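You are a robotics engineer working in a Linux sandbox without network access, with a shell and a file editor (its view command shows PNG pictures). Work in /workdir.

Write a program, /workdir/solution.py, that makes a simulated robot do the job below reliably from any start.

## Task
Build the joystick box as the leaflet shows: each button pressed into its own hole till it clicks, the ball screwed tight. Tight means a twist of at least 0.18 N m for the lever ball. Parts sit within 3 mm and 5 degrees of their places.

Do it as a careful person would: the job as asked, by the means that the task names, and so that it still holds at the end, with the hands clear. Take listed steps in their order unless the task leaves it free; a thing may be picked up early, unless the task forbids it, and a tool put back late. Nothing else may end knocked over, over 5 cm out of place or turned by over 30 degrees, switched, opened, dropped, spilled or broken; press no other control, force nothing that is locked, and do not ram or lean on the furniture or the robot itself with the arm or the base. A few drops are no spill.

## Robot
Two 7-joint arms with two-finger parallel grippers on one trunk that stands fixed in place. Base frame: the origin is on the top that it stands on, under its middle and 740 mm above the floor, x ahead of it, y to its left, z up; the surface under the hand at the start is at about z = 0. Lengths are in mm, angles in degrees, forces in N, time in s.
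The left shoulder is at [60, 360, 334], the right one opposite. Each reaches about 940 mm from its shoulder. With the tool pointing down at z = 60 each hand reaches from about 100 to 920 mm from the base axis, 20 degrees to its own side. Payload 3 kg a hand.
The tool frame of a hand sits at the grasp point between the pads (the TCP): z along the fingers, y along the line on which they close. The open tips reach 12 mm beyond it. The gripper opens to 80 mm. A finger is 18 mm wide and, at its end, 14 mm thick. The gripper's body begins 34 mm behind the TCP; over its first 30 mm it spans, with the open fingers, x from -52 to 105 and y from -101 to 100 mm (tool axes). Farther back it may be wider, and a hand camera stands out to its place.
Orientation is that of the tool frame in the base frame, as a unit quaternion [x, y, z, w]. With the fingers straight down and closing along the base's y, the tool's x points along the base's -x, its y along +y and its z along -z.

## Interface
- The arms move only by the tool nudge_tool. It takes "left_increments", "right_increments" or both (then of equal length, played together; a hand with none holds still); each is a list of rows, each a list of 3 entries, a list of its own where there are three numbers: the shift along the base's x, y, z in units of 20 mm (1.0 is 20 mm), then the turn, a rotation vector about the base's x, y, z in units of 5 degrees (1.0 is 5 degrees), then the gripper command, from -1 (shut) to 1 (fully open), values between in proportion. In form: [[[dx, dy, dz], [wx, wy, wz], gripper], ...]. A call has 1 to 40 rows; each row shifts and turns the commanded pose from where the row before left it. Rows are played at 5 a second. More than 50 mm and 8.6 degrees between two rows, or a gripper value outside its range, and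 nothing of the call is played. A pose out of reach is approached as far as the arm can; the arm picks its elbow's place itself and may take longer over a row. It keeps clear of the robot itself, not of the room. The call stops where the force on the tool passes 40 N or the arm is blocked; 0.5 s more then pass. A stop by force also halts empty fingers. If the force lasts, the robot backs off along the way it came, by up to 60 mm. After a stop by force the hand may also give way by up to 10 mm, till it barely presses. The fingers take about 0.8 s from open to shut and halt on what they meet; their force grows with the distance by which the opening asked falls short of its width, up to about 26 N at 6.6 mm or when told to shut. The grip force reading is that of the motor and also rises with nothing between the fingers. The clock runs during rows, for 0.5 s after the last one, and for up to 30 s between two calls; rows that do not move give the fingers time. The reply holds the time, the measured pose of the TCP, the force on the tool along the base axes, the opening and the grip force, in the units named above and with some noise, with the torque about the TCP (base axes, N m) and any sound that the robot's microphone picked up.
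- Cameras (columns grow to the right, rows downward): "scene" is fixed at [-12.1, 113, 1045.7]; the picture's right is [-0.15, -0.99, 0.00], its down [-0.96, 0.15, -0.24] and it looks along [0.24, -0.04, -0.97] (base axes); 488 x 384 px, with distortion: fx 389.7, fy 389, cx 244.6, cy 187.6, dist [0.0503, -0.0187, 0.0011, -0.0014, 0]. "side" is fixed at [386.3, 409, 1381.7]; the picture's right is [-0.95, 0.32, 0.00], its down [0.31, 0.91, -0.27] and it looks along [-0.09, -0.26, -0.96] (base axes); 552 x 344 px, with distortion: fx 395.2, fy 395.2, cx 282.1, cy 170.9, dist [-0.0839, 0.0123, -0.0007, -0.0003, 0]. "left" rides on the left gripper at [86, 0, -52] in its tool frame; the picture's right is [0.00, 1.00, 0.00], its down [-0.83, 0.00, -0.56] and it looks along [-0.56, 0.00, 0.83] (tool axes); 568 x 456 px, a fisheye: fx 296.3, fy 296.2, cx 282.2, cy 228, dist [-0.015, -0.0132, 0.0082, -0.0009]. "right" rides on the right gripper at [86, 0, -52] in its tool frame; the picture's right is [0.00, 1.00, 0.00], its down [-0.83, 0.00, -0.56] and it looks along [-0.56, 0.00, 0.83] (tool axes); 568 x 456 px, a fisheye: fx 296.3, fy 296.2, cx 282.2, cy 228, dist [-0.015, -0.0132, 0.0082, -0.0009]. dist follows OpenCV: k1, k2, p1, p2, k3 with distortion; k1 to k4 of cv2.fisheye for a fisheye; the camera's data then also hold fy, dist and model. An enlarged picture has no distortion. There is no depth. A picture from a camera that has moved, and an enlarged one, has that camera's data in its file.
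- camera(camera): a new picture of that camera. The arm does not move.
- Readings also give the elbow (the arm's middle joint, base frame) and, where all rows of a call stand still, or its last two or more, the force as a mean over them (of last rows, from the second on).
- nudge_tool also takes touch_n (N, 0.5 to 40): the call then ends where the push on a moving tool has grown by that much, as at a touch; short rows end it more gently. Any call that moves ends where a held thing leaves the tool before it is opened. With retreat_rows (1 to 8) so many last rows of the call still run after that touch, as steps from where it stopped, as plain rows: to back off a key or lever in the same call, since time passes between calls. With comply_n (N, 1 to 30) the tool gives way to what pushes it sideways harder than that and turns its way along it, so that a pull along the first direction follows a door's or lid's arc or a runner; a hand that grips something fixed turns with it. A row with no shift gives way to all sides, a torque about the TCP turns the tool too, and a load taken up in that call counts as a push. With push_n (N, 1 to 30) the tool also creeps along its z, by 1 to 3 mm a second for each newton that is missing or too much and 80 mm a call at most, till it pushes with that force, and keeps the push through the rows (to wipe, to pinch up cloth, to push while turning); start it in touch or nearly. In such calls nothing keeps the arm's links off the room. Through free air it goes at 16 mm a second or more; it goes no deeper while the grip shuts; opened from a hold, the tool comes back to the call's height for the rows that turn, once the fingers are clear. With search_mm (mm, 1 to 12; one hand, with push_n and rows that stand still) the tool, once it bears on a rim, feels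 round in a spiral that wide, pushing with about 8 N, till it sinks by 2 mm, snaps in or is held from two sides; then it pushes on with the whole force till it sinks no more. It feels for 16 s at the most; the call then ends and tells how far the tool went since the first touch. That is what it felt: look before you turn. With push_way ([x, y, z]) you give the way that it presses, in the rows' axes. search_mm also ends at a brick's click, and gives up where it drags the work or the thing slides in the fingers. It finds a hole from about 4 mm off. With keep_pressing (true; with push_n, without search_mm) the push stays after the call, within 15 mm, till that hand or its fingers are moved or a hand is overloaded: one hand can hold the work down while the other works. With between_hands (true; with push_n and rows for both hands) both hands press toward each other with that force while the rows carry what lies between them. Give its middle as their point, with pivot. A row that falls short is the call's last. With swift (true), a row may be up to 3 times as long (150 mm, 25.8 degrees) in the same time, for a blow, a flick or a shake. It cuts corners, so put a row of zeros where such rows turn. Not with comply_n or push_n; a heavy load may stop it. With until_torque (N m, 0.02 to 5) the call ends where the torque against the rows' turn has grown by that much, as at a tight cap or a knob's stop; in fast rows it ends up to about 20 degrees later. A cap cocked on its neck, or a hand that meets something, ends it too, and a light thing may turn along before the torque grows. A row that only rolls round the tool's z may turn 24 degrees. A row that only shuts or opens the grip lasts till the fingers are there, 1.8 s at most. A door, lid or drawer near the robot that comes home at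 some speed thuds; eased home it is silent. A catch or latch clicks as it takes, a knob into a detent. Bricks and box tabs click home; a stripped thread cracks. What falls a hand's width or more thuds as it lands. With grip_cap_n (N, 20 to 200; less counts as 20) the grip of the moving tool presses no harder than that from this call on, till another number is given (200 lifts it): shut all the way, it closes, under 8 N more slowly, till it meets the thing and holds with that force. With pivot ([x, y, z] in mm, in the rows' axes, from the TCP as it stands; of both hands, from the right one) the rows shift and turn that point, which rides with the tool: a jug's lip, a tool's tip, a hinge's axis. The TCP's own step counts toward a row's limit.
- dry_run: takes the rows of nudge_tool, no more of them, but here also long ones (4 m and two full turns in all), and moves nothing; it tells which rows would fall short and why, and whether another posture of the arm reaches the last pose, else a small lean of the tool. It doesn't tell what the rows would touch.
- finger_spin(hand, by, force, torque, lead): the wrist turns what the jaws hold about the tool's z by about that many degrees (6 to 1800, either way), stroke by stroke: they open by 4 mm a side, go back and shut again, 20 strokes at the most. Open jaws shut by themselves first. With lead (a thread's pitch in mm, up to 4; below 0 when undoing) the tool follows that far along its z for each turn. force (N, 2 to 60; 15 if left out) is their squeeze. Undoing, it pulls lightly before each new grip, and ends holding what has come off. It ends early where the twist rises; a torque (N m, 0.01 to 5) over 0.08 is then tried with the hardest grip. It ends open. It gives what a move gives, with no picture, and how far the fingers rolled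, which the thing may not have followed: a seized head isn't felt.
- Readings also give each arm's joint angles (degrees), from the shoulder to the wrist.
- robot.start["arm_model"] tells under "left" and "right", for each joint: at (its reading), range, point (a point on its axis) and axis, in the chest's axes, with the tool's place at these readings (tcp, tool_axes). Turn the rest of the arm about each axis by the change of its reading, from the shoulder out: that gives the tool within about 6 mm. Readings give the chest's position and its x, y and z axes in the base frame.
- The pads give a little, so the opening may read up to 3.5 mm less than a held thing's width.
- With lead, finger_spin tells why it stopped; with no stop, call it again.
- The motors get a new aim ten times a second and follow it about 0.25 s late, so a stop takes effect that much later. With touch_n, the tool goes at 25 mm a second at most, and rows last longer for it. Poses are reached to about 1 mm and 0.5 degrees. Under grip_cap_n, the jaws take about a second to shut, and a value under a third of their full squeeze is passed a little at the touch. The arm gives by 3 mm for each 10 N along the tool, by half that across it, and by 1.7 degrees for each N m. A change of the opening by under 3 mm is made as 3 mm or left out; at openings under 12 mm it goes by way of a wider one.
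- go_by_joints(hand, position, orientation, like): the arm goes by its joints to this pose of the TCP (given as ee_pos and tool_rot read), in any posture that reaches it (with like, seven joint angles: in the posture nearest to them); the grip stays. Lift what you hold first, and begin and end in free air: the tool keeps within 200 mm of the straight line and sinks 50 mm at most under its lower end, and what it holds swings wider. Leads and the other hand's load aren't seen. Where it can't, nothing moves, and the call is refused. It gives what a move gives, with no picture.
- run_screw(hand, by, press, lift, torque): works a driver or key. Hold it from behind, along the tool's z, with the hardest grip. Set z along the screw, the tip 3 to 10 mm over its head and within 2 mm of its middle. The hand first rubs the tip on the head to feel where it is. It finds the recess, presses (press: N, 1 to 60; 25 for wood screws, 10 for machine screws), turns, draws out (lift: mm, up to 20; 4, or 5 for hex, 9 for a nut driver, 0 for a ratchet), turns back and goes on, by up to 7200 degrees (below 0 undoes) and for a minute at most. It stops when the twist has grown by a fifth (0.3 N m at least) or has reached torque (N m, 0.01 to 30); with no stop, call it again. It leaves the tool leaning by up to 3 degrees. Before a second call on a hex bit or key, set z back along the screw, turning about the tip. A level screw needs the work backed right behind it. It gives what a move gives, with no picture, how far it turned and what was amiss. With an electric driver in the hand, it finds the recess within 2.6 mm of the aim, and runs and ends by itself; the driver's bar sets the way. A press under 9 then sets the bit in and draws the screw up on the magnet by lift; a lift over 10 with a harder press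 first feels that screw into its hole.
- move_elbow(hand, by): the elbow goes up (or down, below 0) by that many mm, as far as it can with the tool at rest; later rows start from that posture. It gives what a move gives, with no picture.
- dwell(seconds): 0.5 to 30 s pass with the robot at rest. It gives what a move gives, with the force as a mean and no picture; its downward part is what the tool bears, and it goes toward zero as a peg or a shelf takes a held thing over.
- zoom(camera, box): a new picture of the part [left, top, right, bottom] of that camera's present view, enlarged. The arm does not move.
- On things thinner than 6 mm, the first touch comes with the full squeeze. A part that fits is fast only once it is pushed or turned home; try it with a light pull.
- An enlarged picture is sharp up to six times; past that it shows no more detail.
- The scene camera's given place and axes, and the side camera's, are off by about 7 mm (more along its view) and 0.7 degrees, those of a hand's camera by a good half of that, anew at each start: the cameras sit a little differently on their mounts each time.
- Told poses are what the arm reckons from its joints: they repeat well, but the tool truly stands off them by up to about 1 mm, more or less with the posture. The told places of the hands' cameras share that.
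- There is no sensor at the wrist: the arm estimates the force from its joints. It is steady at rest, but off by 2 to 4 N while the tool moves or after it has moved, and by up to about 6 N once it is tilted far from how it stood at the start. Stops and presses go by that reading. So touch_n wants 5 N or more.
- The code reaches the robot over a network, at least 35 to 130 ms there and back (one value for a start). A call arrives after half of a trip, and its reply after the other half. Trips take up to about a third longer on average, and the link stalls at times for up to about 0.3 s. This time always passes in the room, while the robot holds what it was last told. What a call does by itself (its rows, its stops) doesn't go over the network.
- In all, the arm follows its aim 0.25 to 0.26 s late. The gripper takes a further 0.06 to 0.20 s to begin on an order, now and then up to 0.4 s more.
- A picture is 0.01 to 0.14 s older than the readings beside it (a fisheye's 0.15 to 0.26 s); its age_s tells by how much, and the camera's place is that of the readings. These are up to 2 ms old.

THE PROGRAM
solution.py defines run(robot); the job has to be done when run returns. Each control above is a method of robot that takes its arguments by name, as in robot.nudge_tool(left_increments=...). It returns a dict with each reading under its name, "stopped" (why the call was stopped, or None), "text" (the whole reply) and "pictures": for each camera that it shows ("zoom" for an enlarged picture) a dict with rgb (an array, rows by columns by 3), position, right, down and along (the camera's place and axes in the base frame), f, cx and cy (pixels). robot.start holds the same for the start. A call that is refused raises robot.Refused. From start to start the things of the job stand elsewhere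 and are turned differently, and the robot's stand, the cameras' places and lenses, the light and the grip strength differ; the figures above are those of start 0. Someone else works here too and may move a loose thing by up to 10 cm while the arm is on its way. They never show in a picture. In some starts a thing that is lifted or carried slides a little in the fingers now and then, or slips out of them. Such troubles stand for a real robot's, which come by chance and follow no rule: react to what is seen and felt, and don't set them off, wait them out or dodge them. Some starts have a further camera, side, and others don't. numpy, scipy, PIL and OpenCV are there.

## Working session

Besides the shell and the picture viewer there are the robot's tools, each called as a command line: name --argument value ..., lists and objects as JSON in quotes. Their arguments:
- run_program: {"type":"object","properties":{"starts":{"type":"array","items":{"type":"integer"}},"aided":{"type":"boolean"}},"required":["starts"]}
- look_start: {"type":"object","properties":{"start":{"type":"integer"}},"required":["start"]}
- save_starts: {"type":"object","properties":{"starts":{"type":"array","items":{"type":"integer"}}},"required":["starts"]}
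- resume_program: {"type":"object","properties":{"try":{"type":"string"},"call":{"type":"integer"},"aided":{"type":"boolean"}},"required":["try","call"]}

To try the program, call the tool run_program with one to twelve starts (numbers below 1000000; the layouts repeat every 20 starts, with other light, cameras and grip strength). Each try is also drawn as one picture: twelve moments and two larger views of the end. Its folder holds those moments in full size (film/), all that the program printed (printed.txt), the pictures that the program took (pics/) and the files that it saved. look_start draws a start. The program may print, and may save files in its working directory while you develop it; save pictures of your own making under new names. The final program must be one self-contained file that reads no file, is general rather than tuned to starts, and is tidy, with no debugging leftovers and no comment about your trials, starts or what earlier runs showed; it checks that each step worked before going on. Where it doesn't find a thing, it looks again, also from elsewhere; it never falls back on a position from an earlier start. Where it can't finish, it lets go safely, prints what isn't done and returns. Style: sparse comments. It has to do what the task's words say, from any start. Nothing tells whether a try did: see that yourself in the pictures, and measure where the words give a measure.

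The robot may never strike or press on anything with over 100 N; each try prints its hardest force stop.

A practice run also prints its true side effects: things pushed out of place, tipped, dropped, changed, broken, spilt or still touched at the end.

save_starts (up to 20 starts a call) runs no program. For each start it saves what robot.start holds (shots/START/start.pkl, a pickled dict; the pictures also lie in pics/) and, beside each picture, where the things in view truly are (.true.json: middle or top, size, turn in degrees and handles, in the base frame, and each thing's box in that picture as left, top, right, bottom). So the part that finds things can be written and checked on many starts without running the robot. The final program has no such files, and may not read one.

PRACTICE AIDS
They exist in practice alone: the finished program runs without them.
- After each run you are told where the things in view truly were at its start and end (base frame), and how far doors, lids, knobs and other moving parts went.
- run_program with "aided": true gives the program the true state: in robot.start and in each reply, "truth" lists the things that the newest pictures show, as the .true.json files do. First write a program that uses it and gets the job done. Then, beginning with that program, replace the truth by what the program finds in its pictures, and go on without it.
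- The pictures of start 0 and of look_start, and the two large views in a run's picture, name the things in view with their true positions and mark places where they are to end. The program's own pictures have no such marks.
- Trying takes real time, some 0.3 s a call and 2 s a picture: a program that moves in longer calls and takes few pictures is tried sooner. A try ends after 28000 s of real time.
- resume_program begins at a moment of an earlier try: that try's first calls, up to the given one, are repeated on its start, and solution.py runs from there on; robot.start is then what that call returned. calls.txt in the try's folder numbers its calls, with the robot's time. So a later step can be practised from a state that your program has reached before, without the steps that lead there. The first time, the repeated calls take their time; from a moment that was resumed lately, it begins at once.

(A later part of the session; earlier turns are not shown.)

```bash
cd /workdir && cat src/e_arm.py src/f_plan.py
```

```text
def glide(start, end, step=20.0):
    """Poses on the straight way from start to end that ease in and out."""
    change = np.r_[end.p - start.p, turn_between(start.R, end.R)]
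    size = max(np.linalg.norm(change[:3]) / step, np.linalg.norm(change[3:]) / 6)
    ramp = min(3, int(size + 0.5))
    count = int(np.ceil(size)) + ramp or 1
    speed = np.minimum(np.minimum(np.arange(1, count + 1), np.arange(count, 0, -1)), ramp + 1)
    return [start.nudged(share * change) for share in np.cumsum(speed) / speed.sum()]


def strides(first, last, degrees):
    """Postures on the straight way from the first to the last."""
    count = 1 + int(np.max(np.abs(last - first) * [1, 1, 1, 1, 1, 1, 0.25]) / degrees)
    return np.linspace(first, last, count + 1)[1:]


def stacked(poses):
    return np.array([pose.p for pose in poses]), np.array([pose.R for pose in poses])


class Chain:
    """The joints of an arm."""

    def __init__(self, start, hand):
        model = start["arm_model"][hand]
        chest = Pose(np.array(start["chest position"]), np.array(start["chest axes"]).T)
        self.at, (self.low, self.high) = np.array(model["at"]), np.array(model["range"]).T
        self.low[3] = 40
        self.points, self.axes = chest.out(model["point"]), unit(model["axis"] @ chest.R.T)
        self.tool = chest @ Pose(np.array(model["tcp"]), Rotation.from_matrix(model["tool_axes"]).as_matrix().T)

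    def frames(self, angles):
        """For each posture: the joints' points and axes, and the tool's place and axes."""
        turns = turn(((angles - self.at).T[..., None] * self.axes[:, None]).reshape(-1, 3)).reshape(7, -1, 3, 3)
        rotation, shift, points, axes = np.eye(3)[None], np.zeros((len(angles), 3)), [], []
        for point, axis, step in zip(self.points, self.axes, turns):
            points.append(rotation @ point + shift)
            rotation = rotation @ step
            axes.append(rotation @ axis)
            shift = points[-1] - rotation @ point
        return np.stack(points, 1), np.stack(axes, 1), rotation @ self.tool.p + shift, rotation @ self.tool.R

    def poses(self, angles):
        return [Pose(*tool) for tool in zip(*self.frames(angles)[2:])]

    def paced(self, first, last, step):
        """Postures from the first to the last that move the tool by a row each."""
        fine = np.vstack([first, strides(first, last, 0.1)])
        places, tools = self.frames(fine)[2:]
        turns = np.degrees(Rotation.from_matrix(tools[1:] @ tools[:-1].transpose(0, 2, 1)).magnitude())
        rows = np.cumsum(np.maximum(np.linalg.norm(np.diff(places, axis=0), axis=1) / step, turns / 7))
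        return fine[1 + np.searchsorted(rows, np.linspace(0, rows[-1], int(rows[-1]) + 2)[1:])]

    def step(self, angles, places, tools, free=(1,)):
        """Turns the free joints towards these tool poses. Also gives how far off the tool was."""
        points, axes, place, tool = self.frames(angles)
        miss = np.c_[(places - place) / 1000, Rotation.from_matrix(tools @ tool.transpose(0, 2, 1)).as_rotvec()]
        size = np.linalg.norm(miss * [4, 4, 4, 1, 1, 1], axis=1)
        slopes = np.concatenate([np.cross(axes, place[:, None] - points) / 1000, axes], -1) * np.c_[list(free)]
        pull = np.linalg.solve(slopes.transpose(0, 2, 1) @ slopes + 1e-4 * np.eye(6), miss[..., None])
        return angles + np.degrees(slopes @ pull)[..., 0] / np.maximum(1, size / 0.4)[:, None], size

    def track(self, angles, path):
        """The postures along a path of the tool, on which the robot turns its joints as little as it can."""
        postures = [angles[None]]
        for pose in path:
            postures.append(self.step(self.step(postures[-1], pose.p, pose.R)[0], pose.p, pose.R)[0])
        return np.vstack(postures)

    def postures(self, poses, roll):
        """For each pose, the posture with the elbow up and the upper arm rolled by that much, or NaN."""
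        places, tools = stacked(poses)
        angles = np.tile([0.0, -10, roll, 135, 0, 55, -45], (len(poses), 1))
        angles[:, 0] = self.axes[0, 2] * heading((places - self.points[0]).T) - roll
        for _ in range(16):
            angles, miss = self.step(angles, places, tools, free=(1, 1, 0, 1, 1, 1, 1))
        angles[:, 6] = wrap(angles[:, 6] + 45) - 45
        return np.where(miss[:, None] < 0.01, angles, np.nan)

    def margins(self, angles):
        return np.minimum(angles - self.low, self.high - angles)

    def balls(self, angles):
        """Centres and radii of balls that wrap the elbow, the forearm and the wrist."""
        points, axes, _, _ = self.frames(angles)
        elbow, wrist, inward = points[:, 3], points[:, 5], self.axes[0, 2] * axes[:, 5]
        forearm = wrist + 200 * unit(elbow - wrist)
        centres = [elbow + 45 * axes[:, 3], elbow - 45 * axes[:, 3], forearm, wrist, wrist + 65 * inward,
                   (forearm + wrist) / 2 + 55 * inward]
        return np.stack(centres, 1), np.array([56, 56, 75, 70, 68, 68])


class Arm:
    def __init__(self, robot, hand):
        self.robot, self.hand, self.chain = robot, hand, Chain(robot.start, hand)
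        self.mount, self.opening = np.zeros(6), 80.0
        self.holds = self.held = None
        self.clicks = 0
        self.read(robot.start)
        self.aim = self.pose

    def read(self, reply):
        self.pose = Pose(np.array(reply[f"{self.hand}_ee_pos"], float),
                         Rotation.from_quat(reply[f"{self.hand}_tool_rot"]).as_matrix())
        self.angles = np.array(reply[f"{self.hand}_joint angles"], float)
        self.width = reply[f"{self.hand}_grip_width"]
        self.force = np.array(reply[f"{self.hand}_force"], float)
        self.clicks += any(sound in str(reply.get("heard")) for sound in ("snap", "click"))

    def rows(self, path):
        return {f"{self.hand}_increments": [
            [((end.p - start.p) / 20).tolist(), (turn_between(start.R, end.R) / 5).tolist(), self.opening / 40 - 1]
            for start, end in zip([self.aim, *path], path)]}

    def try_out(self, path):
        return self.robot.dry_run(**self.rows(path))["text"]

    def arrive(self, reply, aim, may_stop=False):
        self.read(reply)
        self.aim = aim if self.is_at(aim, 3, 2) and not reply["stopped"] else self.pose
        if self.holds and self.width < 8:
            name, self.holds = self.holds, None
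            raise Trouble(f"the {name} part slipped out of the fingers")
        if reply["stopped"] and not may_stop:
            raise Trouble(reply["stopped"])

    def follow(self, path, **options):
        """Moves the tool through up to 40 poses. Tells whether a touch ended that."""
        try:
            reply = self.robot.nudge_tool(**self.rows(path), **options)
        except self.robot.Refused as refusal:
            raise Blocked(refusal) from refusal
        self.arrive(reply, path[-1], may_stop=bool(options))
        return bool(reply["stopped"])

    def travel(self, route, goal):
        """Leads the tool along a route of postures at a gentle pace, and keeps the elbow to it."""
        chain = self.chain
        for leg in range(1, len(route)):
            postures = chain.paced(route[leg - 1], route[leg], 22 if self.holds else 36)
            path = chain.poses(postures)
            path[-1] = goal if leg == len(route) - 1 else path[-1]
            while path:
                foreseen = chain.track(self.angles, path[:39])[1:]
                drift = np.linalg.norm(chain.balls(foreseen)[0] - chain.balls(postures[:39])[0], axis=-1).max(1)
                count = min(len(drift), max(2, np.argmax(np.r_[drift > 15, True])))
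                self.follow(path[:count] + [path[count - 1]])
                if not self.is_at(path[count - 1], 10, 5):
                    raise Blocked(f"the {self.hand} arm fell short")
                self.take_posture(postures[count - 1])
                path, postures = path[count:], postures[count:]

    def take_posture(self, angles):
        if np.abs(angles - self.angles).max() > 6:
            with suppress(self.robot.Refused):
                orientation = Rotation.from_matrix(self.aim.R).as_quat().tolist()
                self.arrive(self.robot.go_by_joints(hand=self.hand, position=self.aim.p.tolist(),
                                                    orientation=orientation, like=angles.tolist()), self.aim)

    def is_at(self, pose, distance, degrees):
        return (np.linalg.norm(pose.p - self.pose.p) < distance
                and np.linalg.norm(turn_between(self.pose.R, pose.R)) < degrees)

    def shift(self, by, step=20.0, **options):
        count = max(1, int(np.ceil(np.linalg.norm(by) / step)))
        path = [self.aim.shifted(by * (i + 1) / count) for i in range(count)]
        return self.follow(path + path[-1:], **options)

    def move(self, goal, step=20.0):
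        path = glide(self.aim, goal, step)
        self.follow(path + path[-1:])

    def settle(self, goal, within):
        """Takes out what the hand lacks of a nearby goal."""
        for _ in range(4):
            if np.linalg.norm((goal.p - self.pose.p) * [1, 1, 0.5]) < within:
                break
            self.shift(goal.p - self.pose.p, 10)

    def press(self, depth):
        """Sinks the aim a little, so that the arm's give makes the force."""
        path = [self.aim.shifted(-UP * depth * share) for share in (0.25, 0.5, 0.75, 1, 1, 1)]
        if not self.follow(path, touch_n=30):
            self.aim = path[-1]

    def stay(self, rows, **options):
        return self.follow([self.aim] * rows, **options)

    def grip(self, opening):
        self.opening = float(np.clip(opening, 0, 80))
        self.stay(2)

    def let_go(self, opening):
        self.holds = None
        self.grip(opening)

    def spin(self, by, torque):
        """Screws in what the jaws hold. Tells whether the torque was reached."""
        reply = self.robot.finger_spin(hand=self.hand, by=by, force=15, torque=torque, lead=1.0)
        self.read(reply)
        self.holds, self.aim, self.opening = None, self.pose, self.width
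        return "torque asked" in (reply["stopped"] or "")

    def view(self, reply, key):
        return View(reply["pictures"][key], self.pose.p, self.mount, self.width)

    def look(self):
        return self.view(self.robot.camera(camera=self.hand), self.hand)

    def zoom(self, point, radius):
        """An enlarged picture of what lies within radius of a point."""
        wide = self.robot.start["pictures"][self.hand]
        lens = View(wide, self.pose.p, self.mount, self.width)
        lens.tool = self.pose
        lens.set_mount(self.mount)
        size = np.array(wide["rgb"].shape[1::-1])
        half = int(np.clip(radius * lens.scale(point), 47, 0.4 * size.min()))
        middle = np.clip(lens.project(point), half + 1, size - half - 1).astype(int)
        box = [int(edge) for edge in (*(middle - half), *(middle + half))]
        return self.view(self.robot.zoom(camera=self.hand, box=box), "zoom")


STANDOFF, HOVER = 65.0, 22.0
DIRECT, STANDING, LAYING = 0, 8, 16
ROLLS = (0, 30, -30, 60, -60)


@dataclass
class Handling:
    """How a kind of part is gripped and fitted. Leans are the tool's against the part's axis."""
    width: float
    grips: tuple  # places along the part's axis
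    backs: tuple  # how far behind that place the TCP may stay
    fitting_leans: tuple
    standing_tilts: tuple  # it comes to stand if it is let go with these tilts
    lying_tilts: tuple
    entry: float  # heights over the seat: where it meets the case or the shaft,
    inside: float  # where it is surely guided,
    releases: tuple  # and where it may be let go


HANDLING = {name: Handling(2 * SHAPES[name].radius, (8,), (5,), (-20, 35), (0, 7, 14, 20), (83, 105, 125), 20, 16.5, (13,))
            for name in HOLES}
HANDLING["sleeve"] = Handling(14, (11, 0), (0, 7, 13), (-20, 80), (0, 7), (90,), 41, 25, (1, 12, 22))
HANDLING["washer"] = Handling(38, (0,), (7.5, 11.5), (-10, 20), (0, 7), (), 41, 28, (5, 8, 12))
HANDLING["ball"] = Handling(35, (SHAPES["ball"].middle[2],), (0,), (-2, 2), (0, 7), (), 9, 6.5, (0,))


@dataclass
class Grasp:
    cost: float
    arm: Arm
    tool: Pose
    opening: float


def open_width(name):
    return HANDLING[name].width + 12


def box_points(low, high, spacing):
    """Points on the edges of a box and on the face that looks along z."""
    axes = [np.linspace(a, b, int(np.ceil((b - a) / spacing)) + 1) for a, b in zip(low, high)]
    points = np.stack(np.meshgrid(*axes), -1).reshape(-1, 3)
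    faces = (np.isclose(points, low) | np.isclose(points, high)).sum(1)
    return points[(faces > 1) | np.isclose(points[:, 2], high[2])]


@lru_cache
def hand_points(opening):
    """Points on the hand and in the wrist behind it, and the margin that each wants."""
    boxes = [(box, 7, 0) for box in hand_boxes(opening)[:2]] + [(box, 12, 1) for box in hand_boxes(opening)[2:6]]
    boxes += [(box, 15, 3) for box in hand_boxes(opening)[6:] + CAMERA_BOXES]
    parts = [(box_points(*box, spacing), margin) for box, spacing, margin in boxes]
    parts += [(-behind * UP[None], radius) for behind, radius in ((135, 50), (175, 55), (215, 68), (260, 68), (290, 50))]
    return (np.vstack([points for points, _ in parts]),
            np.concatenate([np.full(len(points), margin) for points, margin in parts]))


def clearance(scene, points, margins, without=None):
    """The floor is known well, so its gap counts fourfold."""
    return np.minimum(scene.gap(points, without) - margins, 4 * (scene.floor_gap(points) - margins)).min(1)


def room(scene, poses, opening, without=None, load=()):
    """The clearance of the hand and its load at each pose."""
    places, axes = stacked(poses)
    points, margins = hand_points(round(opening))
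    points, margins = np.vstack([points, *load]), np.r_[margins, np.zeros(len(load))]
    return clearance(scene, places[:, None] + points @ axes.transpose(0, 2, 1), margins, without)


def arm_room(scene, arm, angles):
    return clearance(scene, *arm.chain.balls(angles))


def strains(scene, arm, angles):
    """How awkward each posture is; endless where it cannot be taken."""
    margins, gaps = arm.chain.margins(angles), arm_room(scene, arm, np.nan_to_num(angles))
    cost = (1.5 * ((angles[:, 6] + 45) / 100) ** 2 + np.abs(angles[:, 2]) / 60 + np.maximum(0, 20 - gaps) / 10
            + np.maximum(0, 12 - margins).sum(1) / 3 + np.maximum(0, 104 - angles[:, 3]) / 25)
    return np.where((margins.min(1) > 3) & (gaps > 0), cost, np.inf)


def backed(tool, by):
    return tool.shifted(-by * tool.axis)


def burdens(scene, arm, tools, opening, without=None, least=1.5):
    """How awkward and how cramped each tool pose is, with the way there; endless where it cannot be taken."""
    gaps = room(scene, tools, opening, without)
    costs = np.array([angle(tool.axis, -UP) for tool in tools]) / 30 + 0.7 * np.maximum(0, 10 - gaps)
    costs[gaps <= least] = np.inf
    ways = [pose for tool, gap in zip(tools, gaps) if gap > least for pose in (tool, backed(tool, STANDOFF))]
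    if ways:
        rolled = np.array([strains(scene, arm, arm.chain.postures(ways, roll)) for roll in ROLLS])
        costs[gaps > least] += rolled.reshape(len(ROLLS), -1, 2).max(2).min(0)
    return costs


def cheapest(costs, options):
    return [options[i] for i in np.argsort(costs) if np.isfinite(costs[i])]


def turning(arm, tools):
    return np.array([np.linalg.norm(turn_between(arm.aim.R, tool.R)) for tool in tools])


def ways_out(scene, hand, pose):
    """Poses ever farther out in the open from a pose."""
    def in_the_open(height, reach):
        place = np.r_[np.clip(pose.p[0], 260, scene.leaflet.p[0] - 60), pose.p[1], 0]
        shoulder = SHOULDERS[hand] * [1, 1, 0]
        place = shoulder + unit(place - shoulder) * max(reach, np.linalg.norm(place - shoulder))
        return place + UP * max(height, pose.p[2])

    return [Pose(np.r_[pose.p[:2], max(150, pose.p[2])], pose.R), Pose(in_the_open(160, 340), pose.R),
            Pose(in_the_open(260, 400), pose.R), Pose(in_the_open(280, 430), turn(swing(pose.axis, -UP)) @ pose.R)]


def find_route(scene, arm, stops):
    """Postures on a clear way to the first of the stops, from where the tool can glide on to the others."""
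    chain, ends = arm.chain, [arm.pose, stops[0]]
    load = arm.held.out(SHAPES[arm.holds].skin[::3]) if arm.holds else ()
    spare = room(scene, ends, arm.width, load=load) - 2
    least_for_arm = min(0, arm_room(scene, arm, arm.angles[None])[0] - 2)
    onward = [pose for a, b in zip(stops, stops[1:]) for pose in glide(a, b)]

    @lru_cache
    def is_clear(first, last):
        postures = strides(np.array(first), np.array(last), 2)
        poses = chain.poses(postures)
        needed = [gap + 0.1 * np.linalg.norm(stacked(poses)[0] - end.p, axis=1) for gap, end in zip(spare, ends)]
        return (arm_room(scene, arm, postures).min() > least_for_arm
                and np.all(room(scene, poses, arm.width, load=load) >= np.minimum(np.min(needed, axis=0), 18)))

    def corners(pose, angles):
        postures = np.vstack([chain.postures(ways_out(scene, arm.hand, pose), roll) for roll in (angles[2], 0)])
        usable = postures[chain.margins(postures).min(1) > 3]
        return [tuple(angles), *dict.fromkeys(map(tuple, usable.round()))]

    outs = corners(arm.pose, arm.angles)
    arrivals = np.vstack([chain.postures(stops[:1], roll) for roll in ROLLS])
    for arrival in cheapest(strains(scene, arm, arrivals), arrivals):
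        after = chain.track(arrival, onward)
        if chain.margins(after).min() < 1.5 or arm_room(scene, arm, after).min() < 0:
            continue
        ins = corners(stops[0], arrival)
        for i, j in sorted(product(range(len(outs)), range(len(ins))), key=sum):
            route = [outs[0]] * (i > 0) + [outs[i], ins[j]] + [ins[0]] * (j > 0)
            if all(map(is_clear, route, route[1:])):
                return np.array(route)
    return None


def grasp_cost(how, lean):
    """A part is fitted as it is gripped, or stood up first, or even laid down handier before that."""
    if how.fitting_leans[0] <= lean <= how.fitting_leans[1]:
        return DIRECT + abs(lean) / 12
    excess = max(0, -25 - lean, lean - 50)
    return STANDING + excess / 6 if excess <= how.standing_tilts[-1] else LAYING


def grasps(name, part):
    """The ways to grip a part, as cost and tool pose: across its axis, or a lying button from any side."""
    how, yaws = HANDLING[name], np.arange(0, 360, 7.5)
    for axis in (part.axis, -part.axis) if name == "sleeve" else (part.axis,):
        across = unit(np.cross(UP, axis + [1e-4, 0, 0]))
        frame = np.c_[np.cross(across, axis), across, axis]
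        for lean in range(-130, 131, 5):
            for axes in frame @ turn(np.outer(yaws, UP)) @ tool_axes(0, lean):
                if axes[2, 2] < -0.55 and abs(axes[2, 1]) < 0.36:
                    for (i, grip), (j, back) in product(enumerate(how.grips), enumerate(how.backs)):
                        yield (grasp_cost(how, lean) + 6 * abs(axes[2, 1]) + i + j,
                               Pose(part.p + axis * grip - axes[:, 2] * back, axes))
    if name in HOLES and angle(part.axis, UP) > 45:
        for yaw, lean, back in product(yaws[::2], range(-25, 56, 5), (5, 8)):
            axes = tool_axes(yaw, lean)
            yield LAYING + back / 2, Pose(part.p - axes[:, 2] * back, axes)


def reaches_seat(scene, arm, name):
    tools = [Pose(scene.seat(name) + UP * 25, tool_axes(yaw)) for yaw in range(0, 360, 15)]
    return np.isfinite(burdens(scene, arm, tools, 30, least=-50)).any()


def rank_grasps(scene, arms, name, part):
    """Grasps with room for the hand, best first. In a tight spot, wide open jaws may sweep a button to their middle."""
    options, ranked = sorted(grasps(name, part), key=lambda grasp: grasp[0]), []
    handicaps = [0.7 * i + STANDING * (not reaches_seat(scene, arm, name)) for i, arm in enumerate(arms)]
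    for aside, first in product((0, 15, -15) if name in HOLES else (0,), range(0, len(options), 250)):
        costs = np.array([cost + abs(aside) / 3 for cost, _ in options[first:first + 250]])
        if sum(grasp.cost < costs[0] + 4 for grasp in ranked) > 40:
            continue
        tools = [tool.shifted(aside * tool.R[:, 1]) for _, tool in options[first:first + 250]]
        opening = open_width(name) + 2 * abs(aside)
        for arm, handicap in zip(arms, handicaps):
            totals = costs + burdens(scene, arm, tools, opening, name) + handicap
            ranked += [Grasp(total, arm, tool, opening) for total, tool in zip(totals, tools) if np.isfinite(total)]
    return sorted(ranked, key=lambda grasp: grasp.cost)


def has_way_back(scene, tool, opening, without=None):
    return room(scene, [backed(tool, by) for by in (12, 25, 45, STANDOFF)], opening, without).min() > 1.5


def facing(point, distance, axes):
    """The tool's pose with these axes whose camera has a point in plain view."""
    eye = Pose(np.zeros(3), axes) @ Pose(CAMERA_PLACE, CAMERA_AXES)
    return Pose(point - eye.out(unit(np.array([0, -0.15, 1])) * distance), axes)


def holding_at(held, place, yaw, tilt=0.0):
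    """The tool's pose that has a held part's middle at a place and its axis tilted by that much."""
    upright = swing(TOOL_DOWN @ held.axis, UP)
    axes = turn(UP * yaw) @ turn(upright - unit(upright) * tilt) @ TOOL_DOWN
    return Pose(place - axes @ held.p, axes)


def lean_in_hand(held):
    """The pitch that the tool needs to have a held part upright."""
    return np.copysign(angle(held.axis, -UP), held.axis[0])


def free_places(scene, hands):
    """Flat places with room all round, the handiest for these hands first."""
    grid = scene.board.out([[x, y, 0] for x in range(-150, 260, 25) for y in range(-500, 501, 25)])
    grid[:, 2] = scene.floor(grid)
    gaps = scene.gap(grid + UP * 15)
    reaches = np.array([np.linalg.norm((grid - SHOULDERS[hand])[:, :2], axis=1) for hand in hands])
    cost = np.abs(reaches - 450).max(0) + 4 * np.maximum(0, 120 - gaps)
    places = []
    for i in np.argsort(cost):
        if gaps[i] > 35 and scene.is_flat(grid[i], 36) and all(np.linalg.norm(grid[i] - at) > 60 for at in places):
            places.append(grid[i])
    return places[:8]


def placings(scene, arm, arms):
    """Tool poses that stand the held part on a free place, then those that lay it down for a better grasp."""
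    name, how = arm.holds, HANDLING[arm.holds]
    places = free_places(scene, [arm.hand] if reaches_seat(scene, arm, name) else SHOULDERS)
    tips = hand_points(round(open_width(name)))[0][:80]
    for tilt in how.standing_tilts + how.lying_tilts:
        lying, tool = tilt in how.lying_tilts, holding_at(arm.held, np.zeros(3), 0, tilt)
        rise = max(-(tool @ arm.held).out(SHAPES[name].skin)[:, 2].min(), 1.5 - tool.out(tips)[:, 2].min())
        yaws = range(0, 360, 30 if lying else 15)
        tools = [holding_at(arm.held, place + UP * rise, yaw, tilt) for place in places for yaw in yaws]
        costs = burdens(scene, arm, tools, open_width(name), least=4) + turning(arm, tools) / 150
        tools = cheapest(costs + np.arange(len(tools)) // len(yaws) * 0.6, tools)
        tools = [tool for tool in tools[:40] if has_way_back(scene, tool, open_width(name))]
        if lying:
            regrasps = [rank_grasps(scene, arms, name, tool @ arm.held) for tool in tools[:16]]
            tools = cheapest([ranked[0].cost + i / 8 if ranked else np.inf for i, ranked in enumerate(regrasps)], tools)
        yield from tools[:8]
```

```bash
cd /workdir && cat src/g_job.py
```

```text
# Viewpoints over the table: place, yaw and pitch of the left and of the right hand.
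STATIONS = [((400, 270, 370, 0, 32), (400, -190, 370, 0, 32)),
            ((400, 270, 370, 0, 4), (400, -190, 370, 0, 4)),
            ((420, 380, 380, 50, 20), (420, -300, 380, -50, 20)),
            ((320, 200, 380, -60, 30), (320, -140, 380, 60, 30)),
            ((500, 220, 400, -20, 35), (500, -160, 400, 20, 35))]
PARKING = {"left": Pose(np.array([480.0, 340, 480]), TOOL_DOWN), "right": Pose(np.array([480.0, -340, 480]), TOOL_DOWN)}
SEARCH_ORDER = sorted(STEPS, key=lambda name: (name not in ("ball", "washer"), name == "white"))
PROOF = {**dict.fromkeys(STEPS, 0.45), "white": 0.52, "sleeve": 0.5, "washer": 0.6, "ball": 0.6}

ATTEMPTS, TIGHT = 10, 0.25


class Job:
    def __init__(self, robot):
        self.robot, self.scene = robot, Scene()
        self.arms = {hand: Arm(robot, hand) for hand in SHOULDERS}
        self.arm, self.white = self.arms["right"], {}
        self.is_stale = True
        self.is_placed, self.is_tight, self.was_held, self.tried = False, False, False, []

    # Getting about

    def both_arms(self):
        return sorted(self.arms.values(), key=lambda arm: arm is not self.arm)

    def travel(self, arm, goal):
        if self.scene.leaflet is None:
            route = np.vstack([arm.angles, arm.chain.postures([goal], 0)])
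        else:
            route = find_route(self.scene, arm, [goal])
        if route is None:
            raise Blocked(f"the {arm.hand} arm has no clear way")
        arm.travel(route, goal)

    def park(self, arm):
        if not arm.is_at(PARKING[arm.hand], 10, 5):
            self.travel(arm, PARKING[arm.hand])

    def use(self, arm):
        self.arm = arm
        self.park(self.both_arms()[1])

    def go_to(self, arm, stops):
        """Goes to the first of the stops, if the arm can go on to the others from there."""
        self.use(arm)
        route = find_route(self.scene, arm, stops)
        if route is None or any("no clear posture" in arm.try_out([stop]) for stop in stops):
            return False
        try:
            arm.travel(route, stops[0])
        except Blocked:
            return False
        return "fall short" not in arm.try_out(stops)

    def repeats(self, tool):
        """A cost for doing the same thing as before once more."""
        return 3 * sum(np.linalg.norm(tool.p - old.p) < 30 and np.linalg.norm(turn_between(old.R, tool.R)) < 25
                       for old in self.tried)

    # Finding things

    def tour(self):
        for station in STATIONS:
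            goals = {hand: Pose(np.array(at[:3], float), tool_axes(*at[3:])) for hand, at in zip(SHOULDERS, station)}
            for arm in self.both_arms():
                with suppress(Blocked):
                    self.travel(arm, goals[arm.hand])
            for arm in self.arms.values():
                yield arm, arm.look()

    def set_up(self):
        scene, seen, cases = self.scene, [], []
        for arm in self.arms.values():
            arm.move(Pose(np.r_[arm.pose.p[:2], 400], arm.pose.R), 45)
        for arm, view in self.tour():
            seen.append((arm, view))
            cases.append(find_case(view))
            scene.case, support = max(cases, key=lambda fit: fit[1])
            if len(seen) >= 4 and support > 0.6 and self.map_furniture([view for _, view in seen]):
                break
        else:
            raise Trouble("the case, its board and the leaflet were not all found")
        for arm in self.arms.values():
            self.calibrate(arm)
        for arm, view in seen:
            view.set_mount(arm.mount)
        self.map_furniture([view for _, view in seen])

    def map_furniture(self, views):
        board, on_board = find_board(views, self.scene)
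        leaflet, on_leaflet = find_leaflet(views[2:], self.scene.case)
        if min(on_board, on_leaflet) > 0.3:
            self.scene.board, self.scene.leaflet = board, leaflet
        return self.scene.leaflet is not None

    def calibrate(self, arm):
        self.use(arm)
        side, middle, views = (1 if arm.hand == "left" else -1), self.scene.case.out([-10, 0, 0]), []
        for yaw, pitch in ((55, 5), (0, 32), (-85, 5), (-40, 15), (20, 0), (90, 20), (-60, 25)):
            with suppress(Blocked):
                self.travel(arm, facing(middle, 215, tool_axes(side * yaw, pitch)))
                arm.stay(2)
                views.append(arm.zoom(middle, 115))
            if len(views) >= 3:
                mount, case, supports = fit_mount(views)
                if np.sort(supports)[-3] > 0.7:
                    arm.mount, self.scene.case = mount, case
                    return
        raise Trouble(f"the {arm.hand} camera could not be calibrated on the case")

    def survey(self, wanted):
        """Finds anew where the case and the loose parts lie."""
        scene, found, rest, has_case = self.scene, {}, None, False
        for count, (arm, view) in enumerate(self.tour()):
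            has_case = has_case or self.locate_case(view)
            ground = GroundMap(view, scene)
            self.white.setdefault(arm.hand, ground.white)
            rest = rest or ground.find_rest()
            scene.rest = rest or scene.rest
            missing = [name for name in SEARCH_ORDER if name not in (*found, *scene.fitted, self.arm.holds)]
            for name in missing:
                areas = (False, True) if name == wanted and self.was_held else (False,)
                for spot in (spot for area in areas for spot in ground.spots(name, 0.68 if count < 4 else 0.5, area)):
                    if name not in found and all(np.linalg.norm(spot - part.p) > 24 for part in found.values()):
                        part = self.identify(arm, arm.zoom(spot, 45), name, spot)
                        found.update({name: part} if part else {})
            if has_case and (set(missing) <= set(found) or (count >= 5 and wanted in (None, *found))):
                break
        scene.loose, self.is_stale = found, False
        if wanted not in (None, *found):
            raise Trouble(f"the {wanted} part was not found")

    def locate_case(self, view):
        """Checks in a wide view that the case is where it was, or finds it anew."""
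        scene = self.scene
        case, support = fit_level([view], case_edges(scene.fitted), scene.case, (6, 4, 2.5, 2))
        if support < 0.55:
            case, support = find_case(view, scene.fitted)
        if support > 0.55 and np.abs(case.out(SHAFT) - scene.case.out(SHAFT)).max() > 3:
            scene.case = case
        return support > 0.55

    def identify(self, arm, view, name, near):
        reach = 17 if name == "white" else 9
        part, support = examine(view, self.scene, name, near, self.white[arm.hand], reach)
        if support < PROOF[name]:
            return None
        rival = LOOKALIKES.get(name)
        if rival and rival not in self.scene.fitted and examine(view, self.scene, rival, near, self.white[arm.hand], reach)[1] > support:
            return None
        return part

    def refit_case(self, view):
        scene, arm = self.scene, self.arm
        filled = [name for name in scene.fitted if name in HOLES]
        bodies = {name: Pose(scene.seat(name), np.eye(3)) for name in filled}
        bodies.update({arm.holds: view.tool @ arm.held} if arm.holds else {})
        screens = [(pose, -SHAPES[name].half_size, SHAPES[name].half_size) for name, pose in bodies.items()]
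        start = Pose(np.r_[scene.case.p[:2], CASE_TOP], scene.case.R)
        case, support = fit_level([view], case_edges(filled), start, (6, 4, 2, 1.2, 1), screens, leeway=1)
        if support < 0.45:
            raise Trouble("the case is not where it was")
        scene.case = case

    def measure_held(self, view):
        """Finds how the part sits in the fingers, where it may have slid or turned. Tells whether it was seen."""
        arm = self.arm

        def fit_from(start):
            def doubts(pose):
                held = view.tool.inverse() @ pose
                return np.r_[(held.p - start.p) / [4, 0.7, 1.5], (held.axis - start.axis) / [0.03, 0.01, 0.03]]

            return fit_part(view, arm.holds, view.tool @ start, (3, 2, 1.5, 1, 0.7), doubts)

        pose, support = fit_from(arm.held)
        if support < 0.55:
            slides = product((-4, 0, 4), (0,), (0, 4, 8), (0,), (-12, 0, 12), (0,))
            other, more = max((fit_from(arm.held.nudged(np.array(slide))) for slide in slides), key=lambda fit: fit[1])
            pose, support = (other, more) if more > support + 0.08 else (pose, support)
        if support > 0.3:
            arm.held = view.tool.inverse() @ pose
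        return support > 0.3

    def height_over_seat(self, name):
        """How far above its seat a part is seen on the case, or None if it is not there."""
        seat = self.scene.seat(name)
        view = self.arm.zoom(seat + UP * 8, 40)

        def doubts(pose):
            return np.r_[(pose.p - seat)[:2] / 0.7, pose.axis[:2] / 0.03]

        starts = [Pose(seat + UP * rise, np.eye(3)) for rise in np.arange(0, HANDLING[name].entry, 4)]
        fits = [fit_part(view, name, start, (2.5, 1.5, 1, 0.7), doubts, self.scene.screens()) for start in starts]
        pose, support = max(fits, key=lambda fit: fit[1])
        return pose.p[2] - seat[2] if support > 0.4 and np.linalg.norm((pose.p - seat)[:2]) < 3 else None

    def find_on_seat(self, name):
        """The height of a part over its seat, looked at from other sides if need be."""
        arm, seat = self.arm, self.scene.seat(name)
        height = self.height_over_seat(name) if np.linalg.norm(arm.pose.p - seat) < 150 else None
        for yaw in (0, 80, -80):
            if height is None:
                with suppress(Trouble):
                    self.travel(arm, facing(seat, 190, tool_axes(heading(seat - SHOULDERS[arm.hand]) + yaw, 15)))
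                    self.refit_case(arm.zoom(self.scene.case.p, 130))
                    height = self.height_over_seat(name)
        if height is None:
            self.is_placed = False
            raise Trouble(f"the {name} part is not in its place")
        return height

    # Handling parts

    def come_before(self, name, grasp):
        return (has_way_back(self.scene, grasp.tool, grasp.opening, name)
                and self.go_to(grasp.arm, [backed(grasp.tool, STANDOFF), grasp.tool]))

    def look_closely(self, name, expected):
        arm = self.arm
        view = arm.zoom(expected.p, 42)
        part, support = examine(view, self.scene, name, expected.p, self.white[arm.hand], like=expected)
        if support < PROOF[name] + 0.08:
            is_likely = support > PROOF[name] - 0.13 and np.linalg.norm(part.p - expected.p) < 5
            part = self.identify(arm, view, name, expected.p) or (part if is_likely else None)
        if part is None:
            raise Trouble(f"the {name} part is no longer where it was seen")
        return part

    def approach(self, name):
        """Brings an open hand before a part and looks at it closely. Gives the pose for the grasp."""
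        scene = self.scene
        for _ in range(3):
            ranked = rank_grasps(scene, self.both_arms(), name, scene.loose[name])
            ranked.sort(key=lambda grasp: grasp.cost + self.repeats(grasp.tool))
            grasp = next((grasp for grasp in ranked[:80] if self.come_before(name, grasp)), None)
            if grasp is None:
                raise Trouble(f"the {name} part cannot be reached")
            self.tried.append(grasp.tool)
            self.arm.grip(grasp.opening)
            expected = scene.loose[name]
            part = scene.loose[name] = self.look_closely(name, expected)
            twist = swing(expected.axis, part.axis)
            tool = Pose(part.p, turn(twist)) @ grasp.tool.shifted(-expected.p)
            if np.linalg.norm(twist) < 10 and room(scene, [tool], grasp.opening, name)[0] > 0.5:
                return tool
        raise Trouble(f"the {name} part does not lie still")

    def pick(self, name):
        tool = self.approach(name)
        arm, part, opening = self.arm, self.scene.loose.pop(name), self.arm.opening
        arm.move(backed(tool, 25))
        touched = arm.shift(tool.p - arm.aim.p, 5, touch_n=10)
        if not touched:
            arm.settle(tool, 1.0)
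            arm.grip(0)
        held = arm.pose.inverse() @ part
        is_across = abs(held.axis[1]) < 0.1
        if touched or abs(arm.width + 1 - HANDLING[name].width) > (2.5 if is_across else 9):
            arm.grip(opening)
            arm.move(backed(tool, STANDOFF))
            raise Trouble(f"the {name} part was not gripped")
        axis = held.axis * [1, not is_across, 1] * (-1 if name == "sleeve" and held.axis[2] > 0 else 1)
        arm.holds, arm.held = name, Pose(held.p * [1, 0, 1], turn(swing(UP, axis + [1e-6, 0, 0])))
        lifted = arm.aim.shifted(UP * 14)
        if has_way_back(self.scene, lifted, arm.width):
            arm.move(lifted, 7)
        arm.move(backed(arm.aim, STANDOFF - 10), 15)

    def set_down(self):
        """Puts the held part on a free place, from where it can be taken better."""
        arm, scene, name = self.arm, self.scene, self.arm.holds
        tool = next((tool for tool in placings(scene, arm, self.both_arms())
                     if self.go_to(arm, [tool.shifted(UP * 50), tool, backed(tool, STANDOFF)])), None)
        if tool is None:
            raise Trouble(f"there is no place to put the {name} part down")
        arm.move(tool.shifted(UP * 10))
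        arm.shift(-UP * 10.5, 3, touch_n=6)
        part = arm.pose @ arm.held
        arm.let_go(open_width(name))
        arm.move(backed(arm.aim, STANDOFF))
        scene.loose[name] = scene.resting(name, part.p, -UP, UP if part.axis[2] > 0.8 else part.axis)

    def bring_over_seat(self, name):
        """Gives the height over the seat at which the part can be let go, or None if the grasp does not suit."""
        arm, scene, how = self.arm, self.scene, HANDLING[name]
        least, most = how.fitting_leans
        if not least - 1 <= lean_in_hand(arm.held) <= most + 1 or abs(arm.held.axis[1]) > 0.1:
            return None
        options = [(rise, holding_at(arm.held, scene.seat(name) + UP * rise, yaw))
                   for rise in how.releases for yaw in range(0, 360, 15)]
        rises, tools = zip(*options)
        costs = (burdens(scene, arm, tools, how.width + 8, least=0.5) + turning(arm, tools) / 150
                 + np.array(rises) / 5 + [self.repeats(tool) for tool in tools])
        for rise, tool in cheapest(costs, options):
            if self.go_to(arm, [tool.shifted(UP * (how.entry + HOVER - rise)), tool]):
                self.tried.append(tool)
                return rise
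        return None

    def lower_in(self, name, release):
        """Lowers the held part into its hole or over the shaft, feeling for the way. Tells whether it went in."""
        arm, scene, how = self.arm, self.scene, HANDLING[name]

        def is_inside():
            return (arm.pose @ arm.held).p[2] - scene.seat(name)[2] <= how.inside

        for _ in range(3):
            view = arm.zoom(arm.pose.out([0, 0, 70]), 200)
            if not self.measure_held(view):
                return False
            self.refit_case(view)
            axes = turn(swing((arm.aim @ arm.held).axis, UP)) @ arm.aim.R
            above = Pose(scene.seat(name) + UP * (how.entry + 3) - axes @ arm.held.p, axes)
            if room(scene, [above.shifted(-UP * (how.entry + 3 - release))], arm.width)[0] < -1:
                return False
            arm.move(above, 10)
            arm.settle(above, 0.4)
            arm.shift(-UP * (how.entry + 3 - release), 3 if how.entry > 30 else 2, touch_n=12 if name in HOLES else 7)
            if not is_inside():
                arm.stay(3, push_n=6, search_mm=4, push_way=[0, 0, -1])
            if is_inside():
                return True
            arm.move(above.shifted(UP * (HOVER - 3)))
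        return False

    def place(self, name):
        """Takes the held part to its seat and leaves it there, or puts it down for another grasp."""
        arm = self.arm
        release = self.bring_over_seat(name)
        if release is not None and self.lower_in(name, release):
            self.is_placed, self.is_tight = True, name == "ball" and self.screw()
            arm.let_go(HANDLING[name].width + 8)
            arm.shift(UP * 55)
        elif name == "washer":
            raise Trouble("the washer does not go over the sleeve")
        else:
            self.set_down()

    def screw(self):
        return any(self.arm.spin(1800, TIGHT) for _ in range(4))

    def come_over(self, point, opening):
        """Brings an upright hand over a point on the case. Gives its arm."""
        tools = [Pose(point, tool_axes(yaw)) for yaw in range(0, 360, 15)]
        for arm in self.both_arms():
            for tool in cheapest(burdens(self.scene, arm, tools, opening) + turning(arm, tools) / 40, tools):
                if self.go_to(arm, [tool.shifted(UP * 35), tool]):
                    arm.grip(opening)
                    return arm
        raise Trouble("no hand can get over the seat")

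    def press_home(self, name):
        top = self.scene.seat(name) + UP * (SHAPES[name].half_height + 12)
        arm = self.come_over(top, 0)
        arm.move(Pose(top + UP * 6, arm.aim.R))
        arm.settle(Pose(top + UP * 6, arm.aim.R), 1.0)
        arm.shift(-UP * 9, 1.2, touch_n=6)
        for depth in (4, 2, 2, 1.5, 1.5, 1.5, 1.5, 1.5):
            if not arm.clicks and arm.force[2] < 32:
                arm.press(depth)
        arm.shift(UP * 50)
        if not arm.clicks:
            raise Trouble(f"the {name} button did not click")

    def tighten_ball(self, height):
        middle = self.scene.seat("ball") + UP * (height + SHAPES["ball"].middle[2])
        arm = self.come_over(middle, open_width("ball"))
        arm.shift(middle - arm.aim.p, 5, touch_n=10)
        self.is_tight = self.screw()
        arm.shift(UP * 55)

    def fit(self, name):
        """One go at a part, from wherever the last one ended."""
        is_loose = not (self.arm.holds or self.is_placed)
        if self.is_stale or (is_loose and name not in self.scene.loose):
            self.survey(name if is_loose else None)
        if is_loose:
            self.pick(name)
        if self.arm.holds:
            self.arm.clicks, self.was_held = 0, True
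            self.place(name)
        if not self.is_placed:
            return
        height = self.find_on_seat(name)
        if name in HOLES:
            self.press_home(name)
        elif name == "ball" and (height > 2.5 or not self.is_tight):
            return self.tighten_ball(height)
        elif height > 2.5:
            raise Trouble(f"the {name} part has not gone all the way down")
        self.scene.fitted.append(name)

    def work(self):
        self.set_up()
        for name in STEPS:
            self.is_placed, self.was_held, self.tried = False, False, []
            for _ in range(ATTEMPTS):
                try:
                    self.fit(name)
                except (Trouble, self.robot.Refused) as trouble:
                    print(trouble)
                    self.is_stale = True
                if name in self.scene.fitted:
                    break
            else:
                raise Trouble(f"gave up on the {name} part")

    def withdraw(self):
        with suppress(Trouble, self.robot.Refused):
            if self.arm.holds:
                self.set_down()
        for arm in self.both_arms():
            with suppress(Trouble, self.robot.Refused):
                self.park(arm)


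def run(robot):
    job = Job(robot)
    try:
        job.work()
    except (Trouble, robot.Refused) as trouble:
        print(trouble)
        print("not done:", ", ".join(name for name in STEPS if name not in job.scene.fitted))
    job.withdraw()
```

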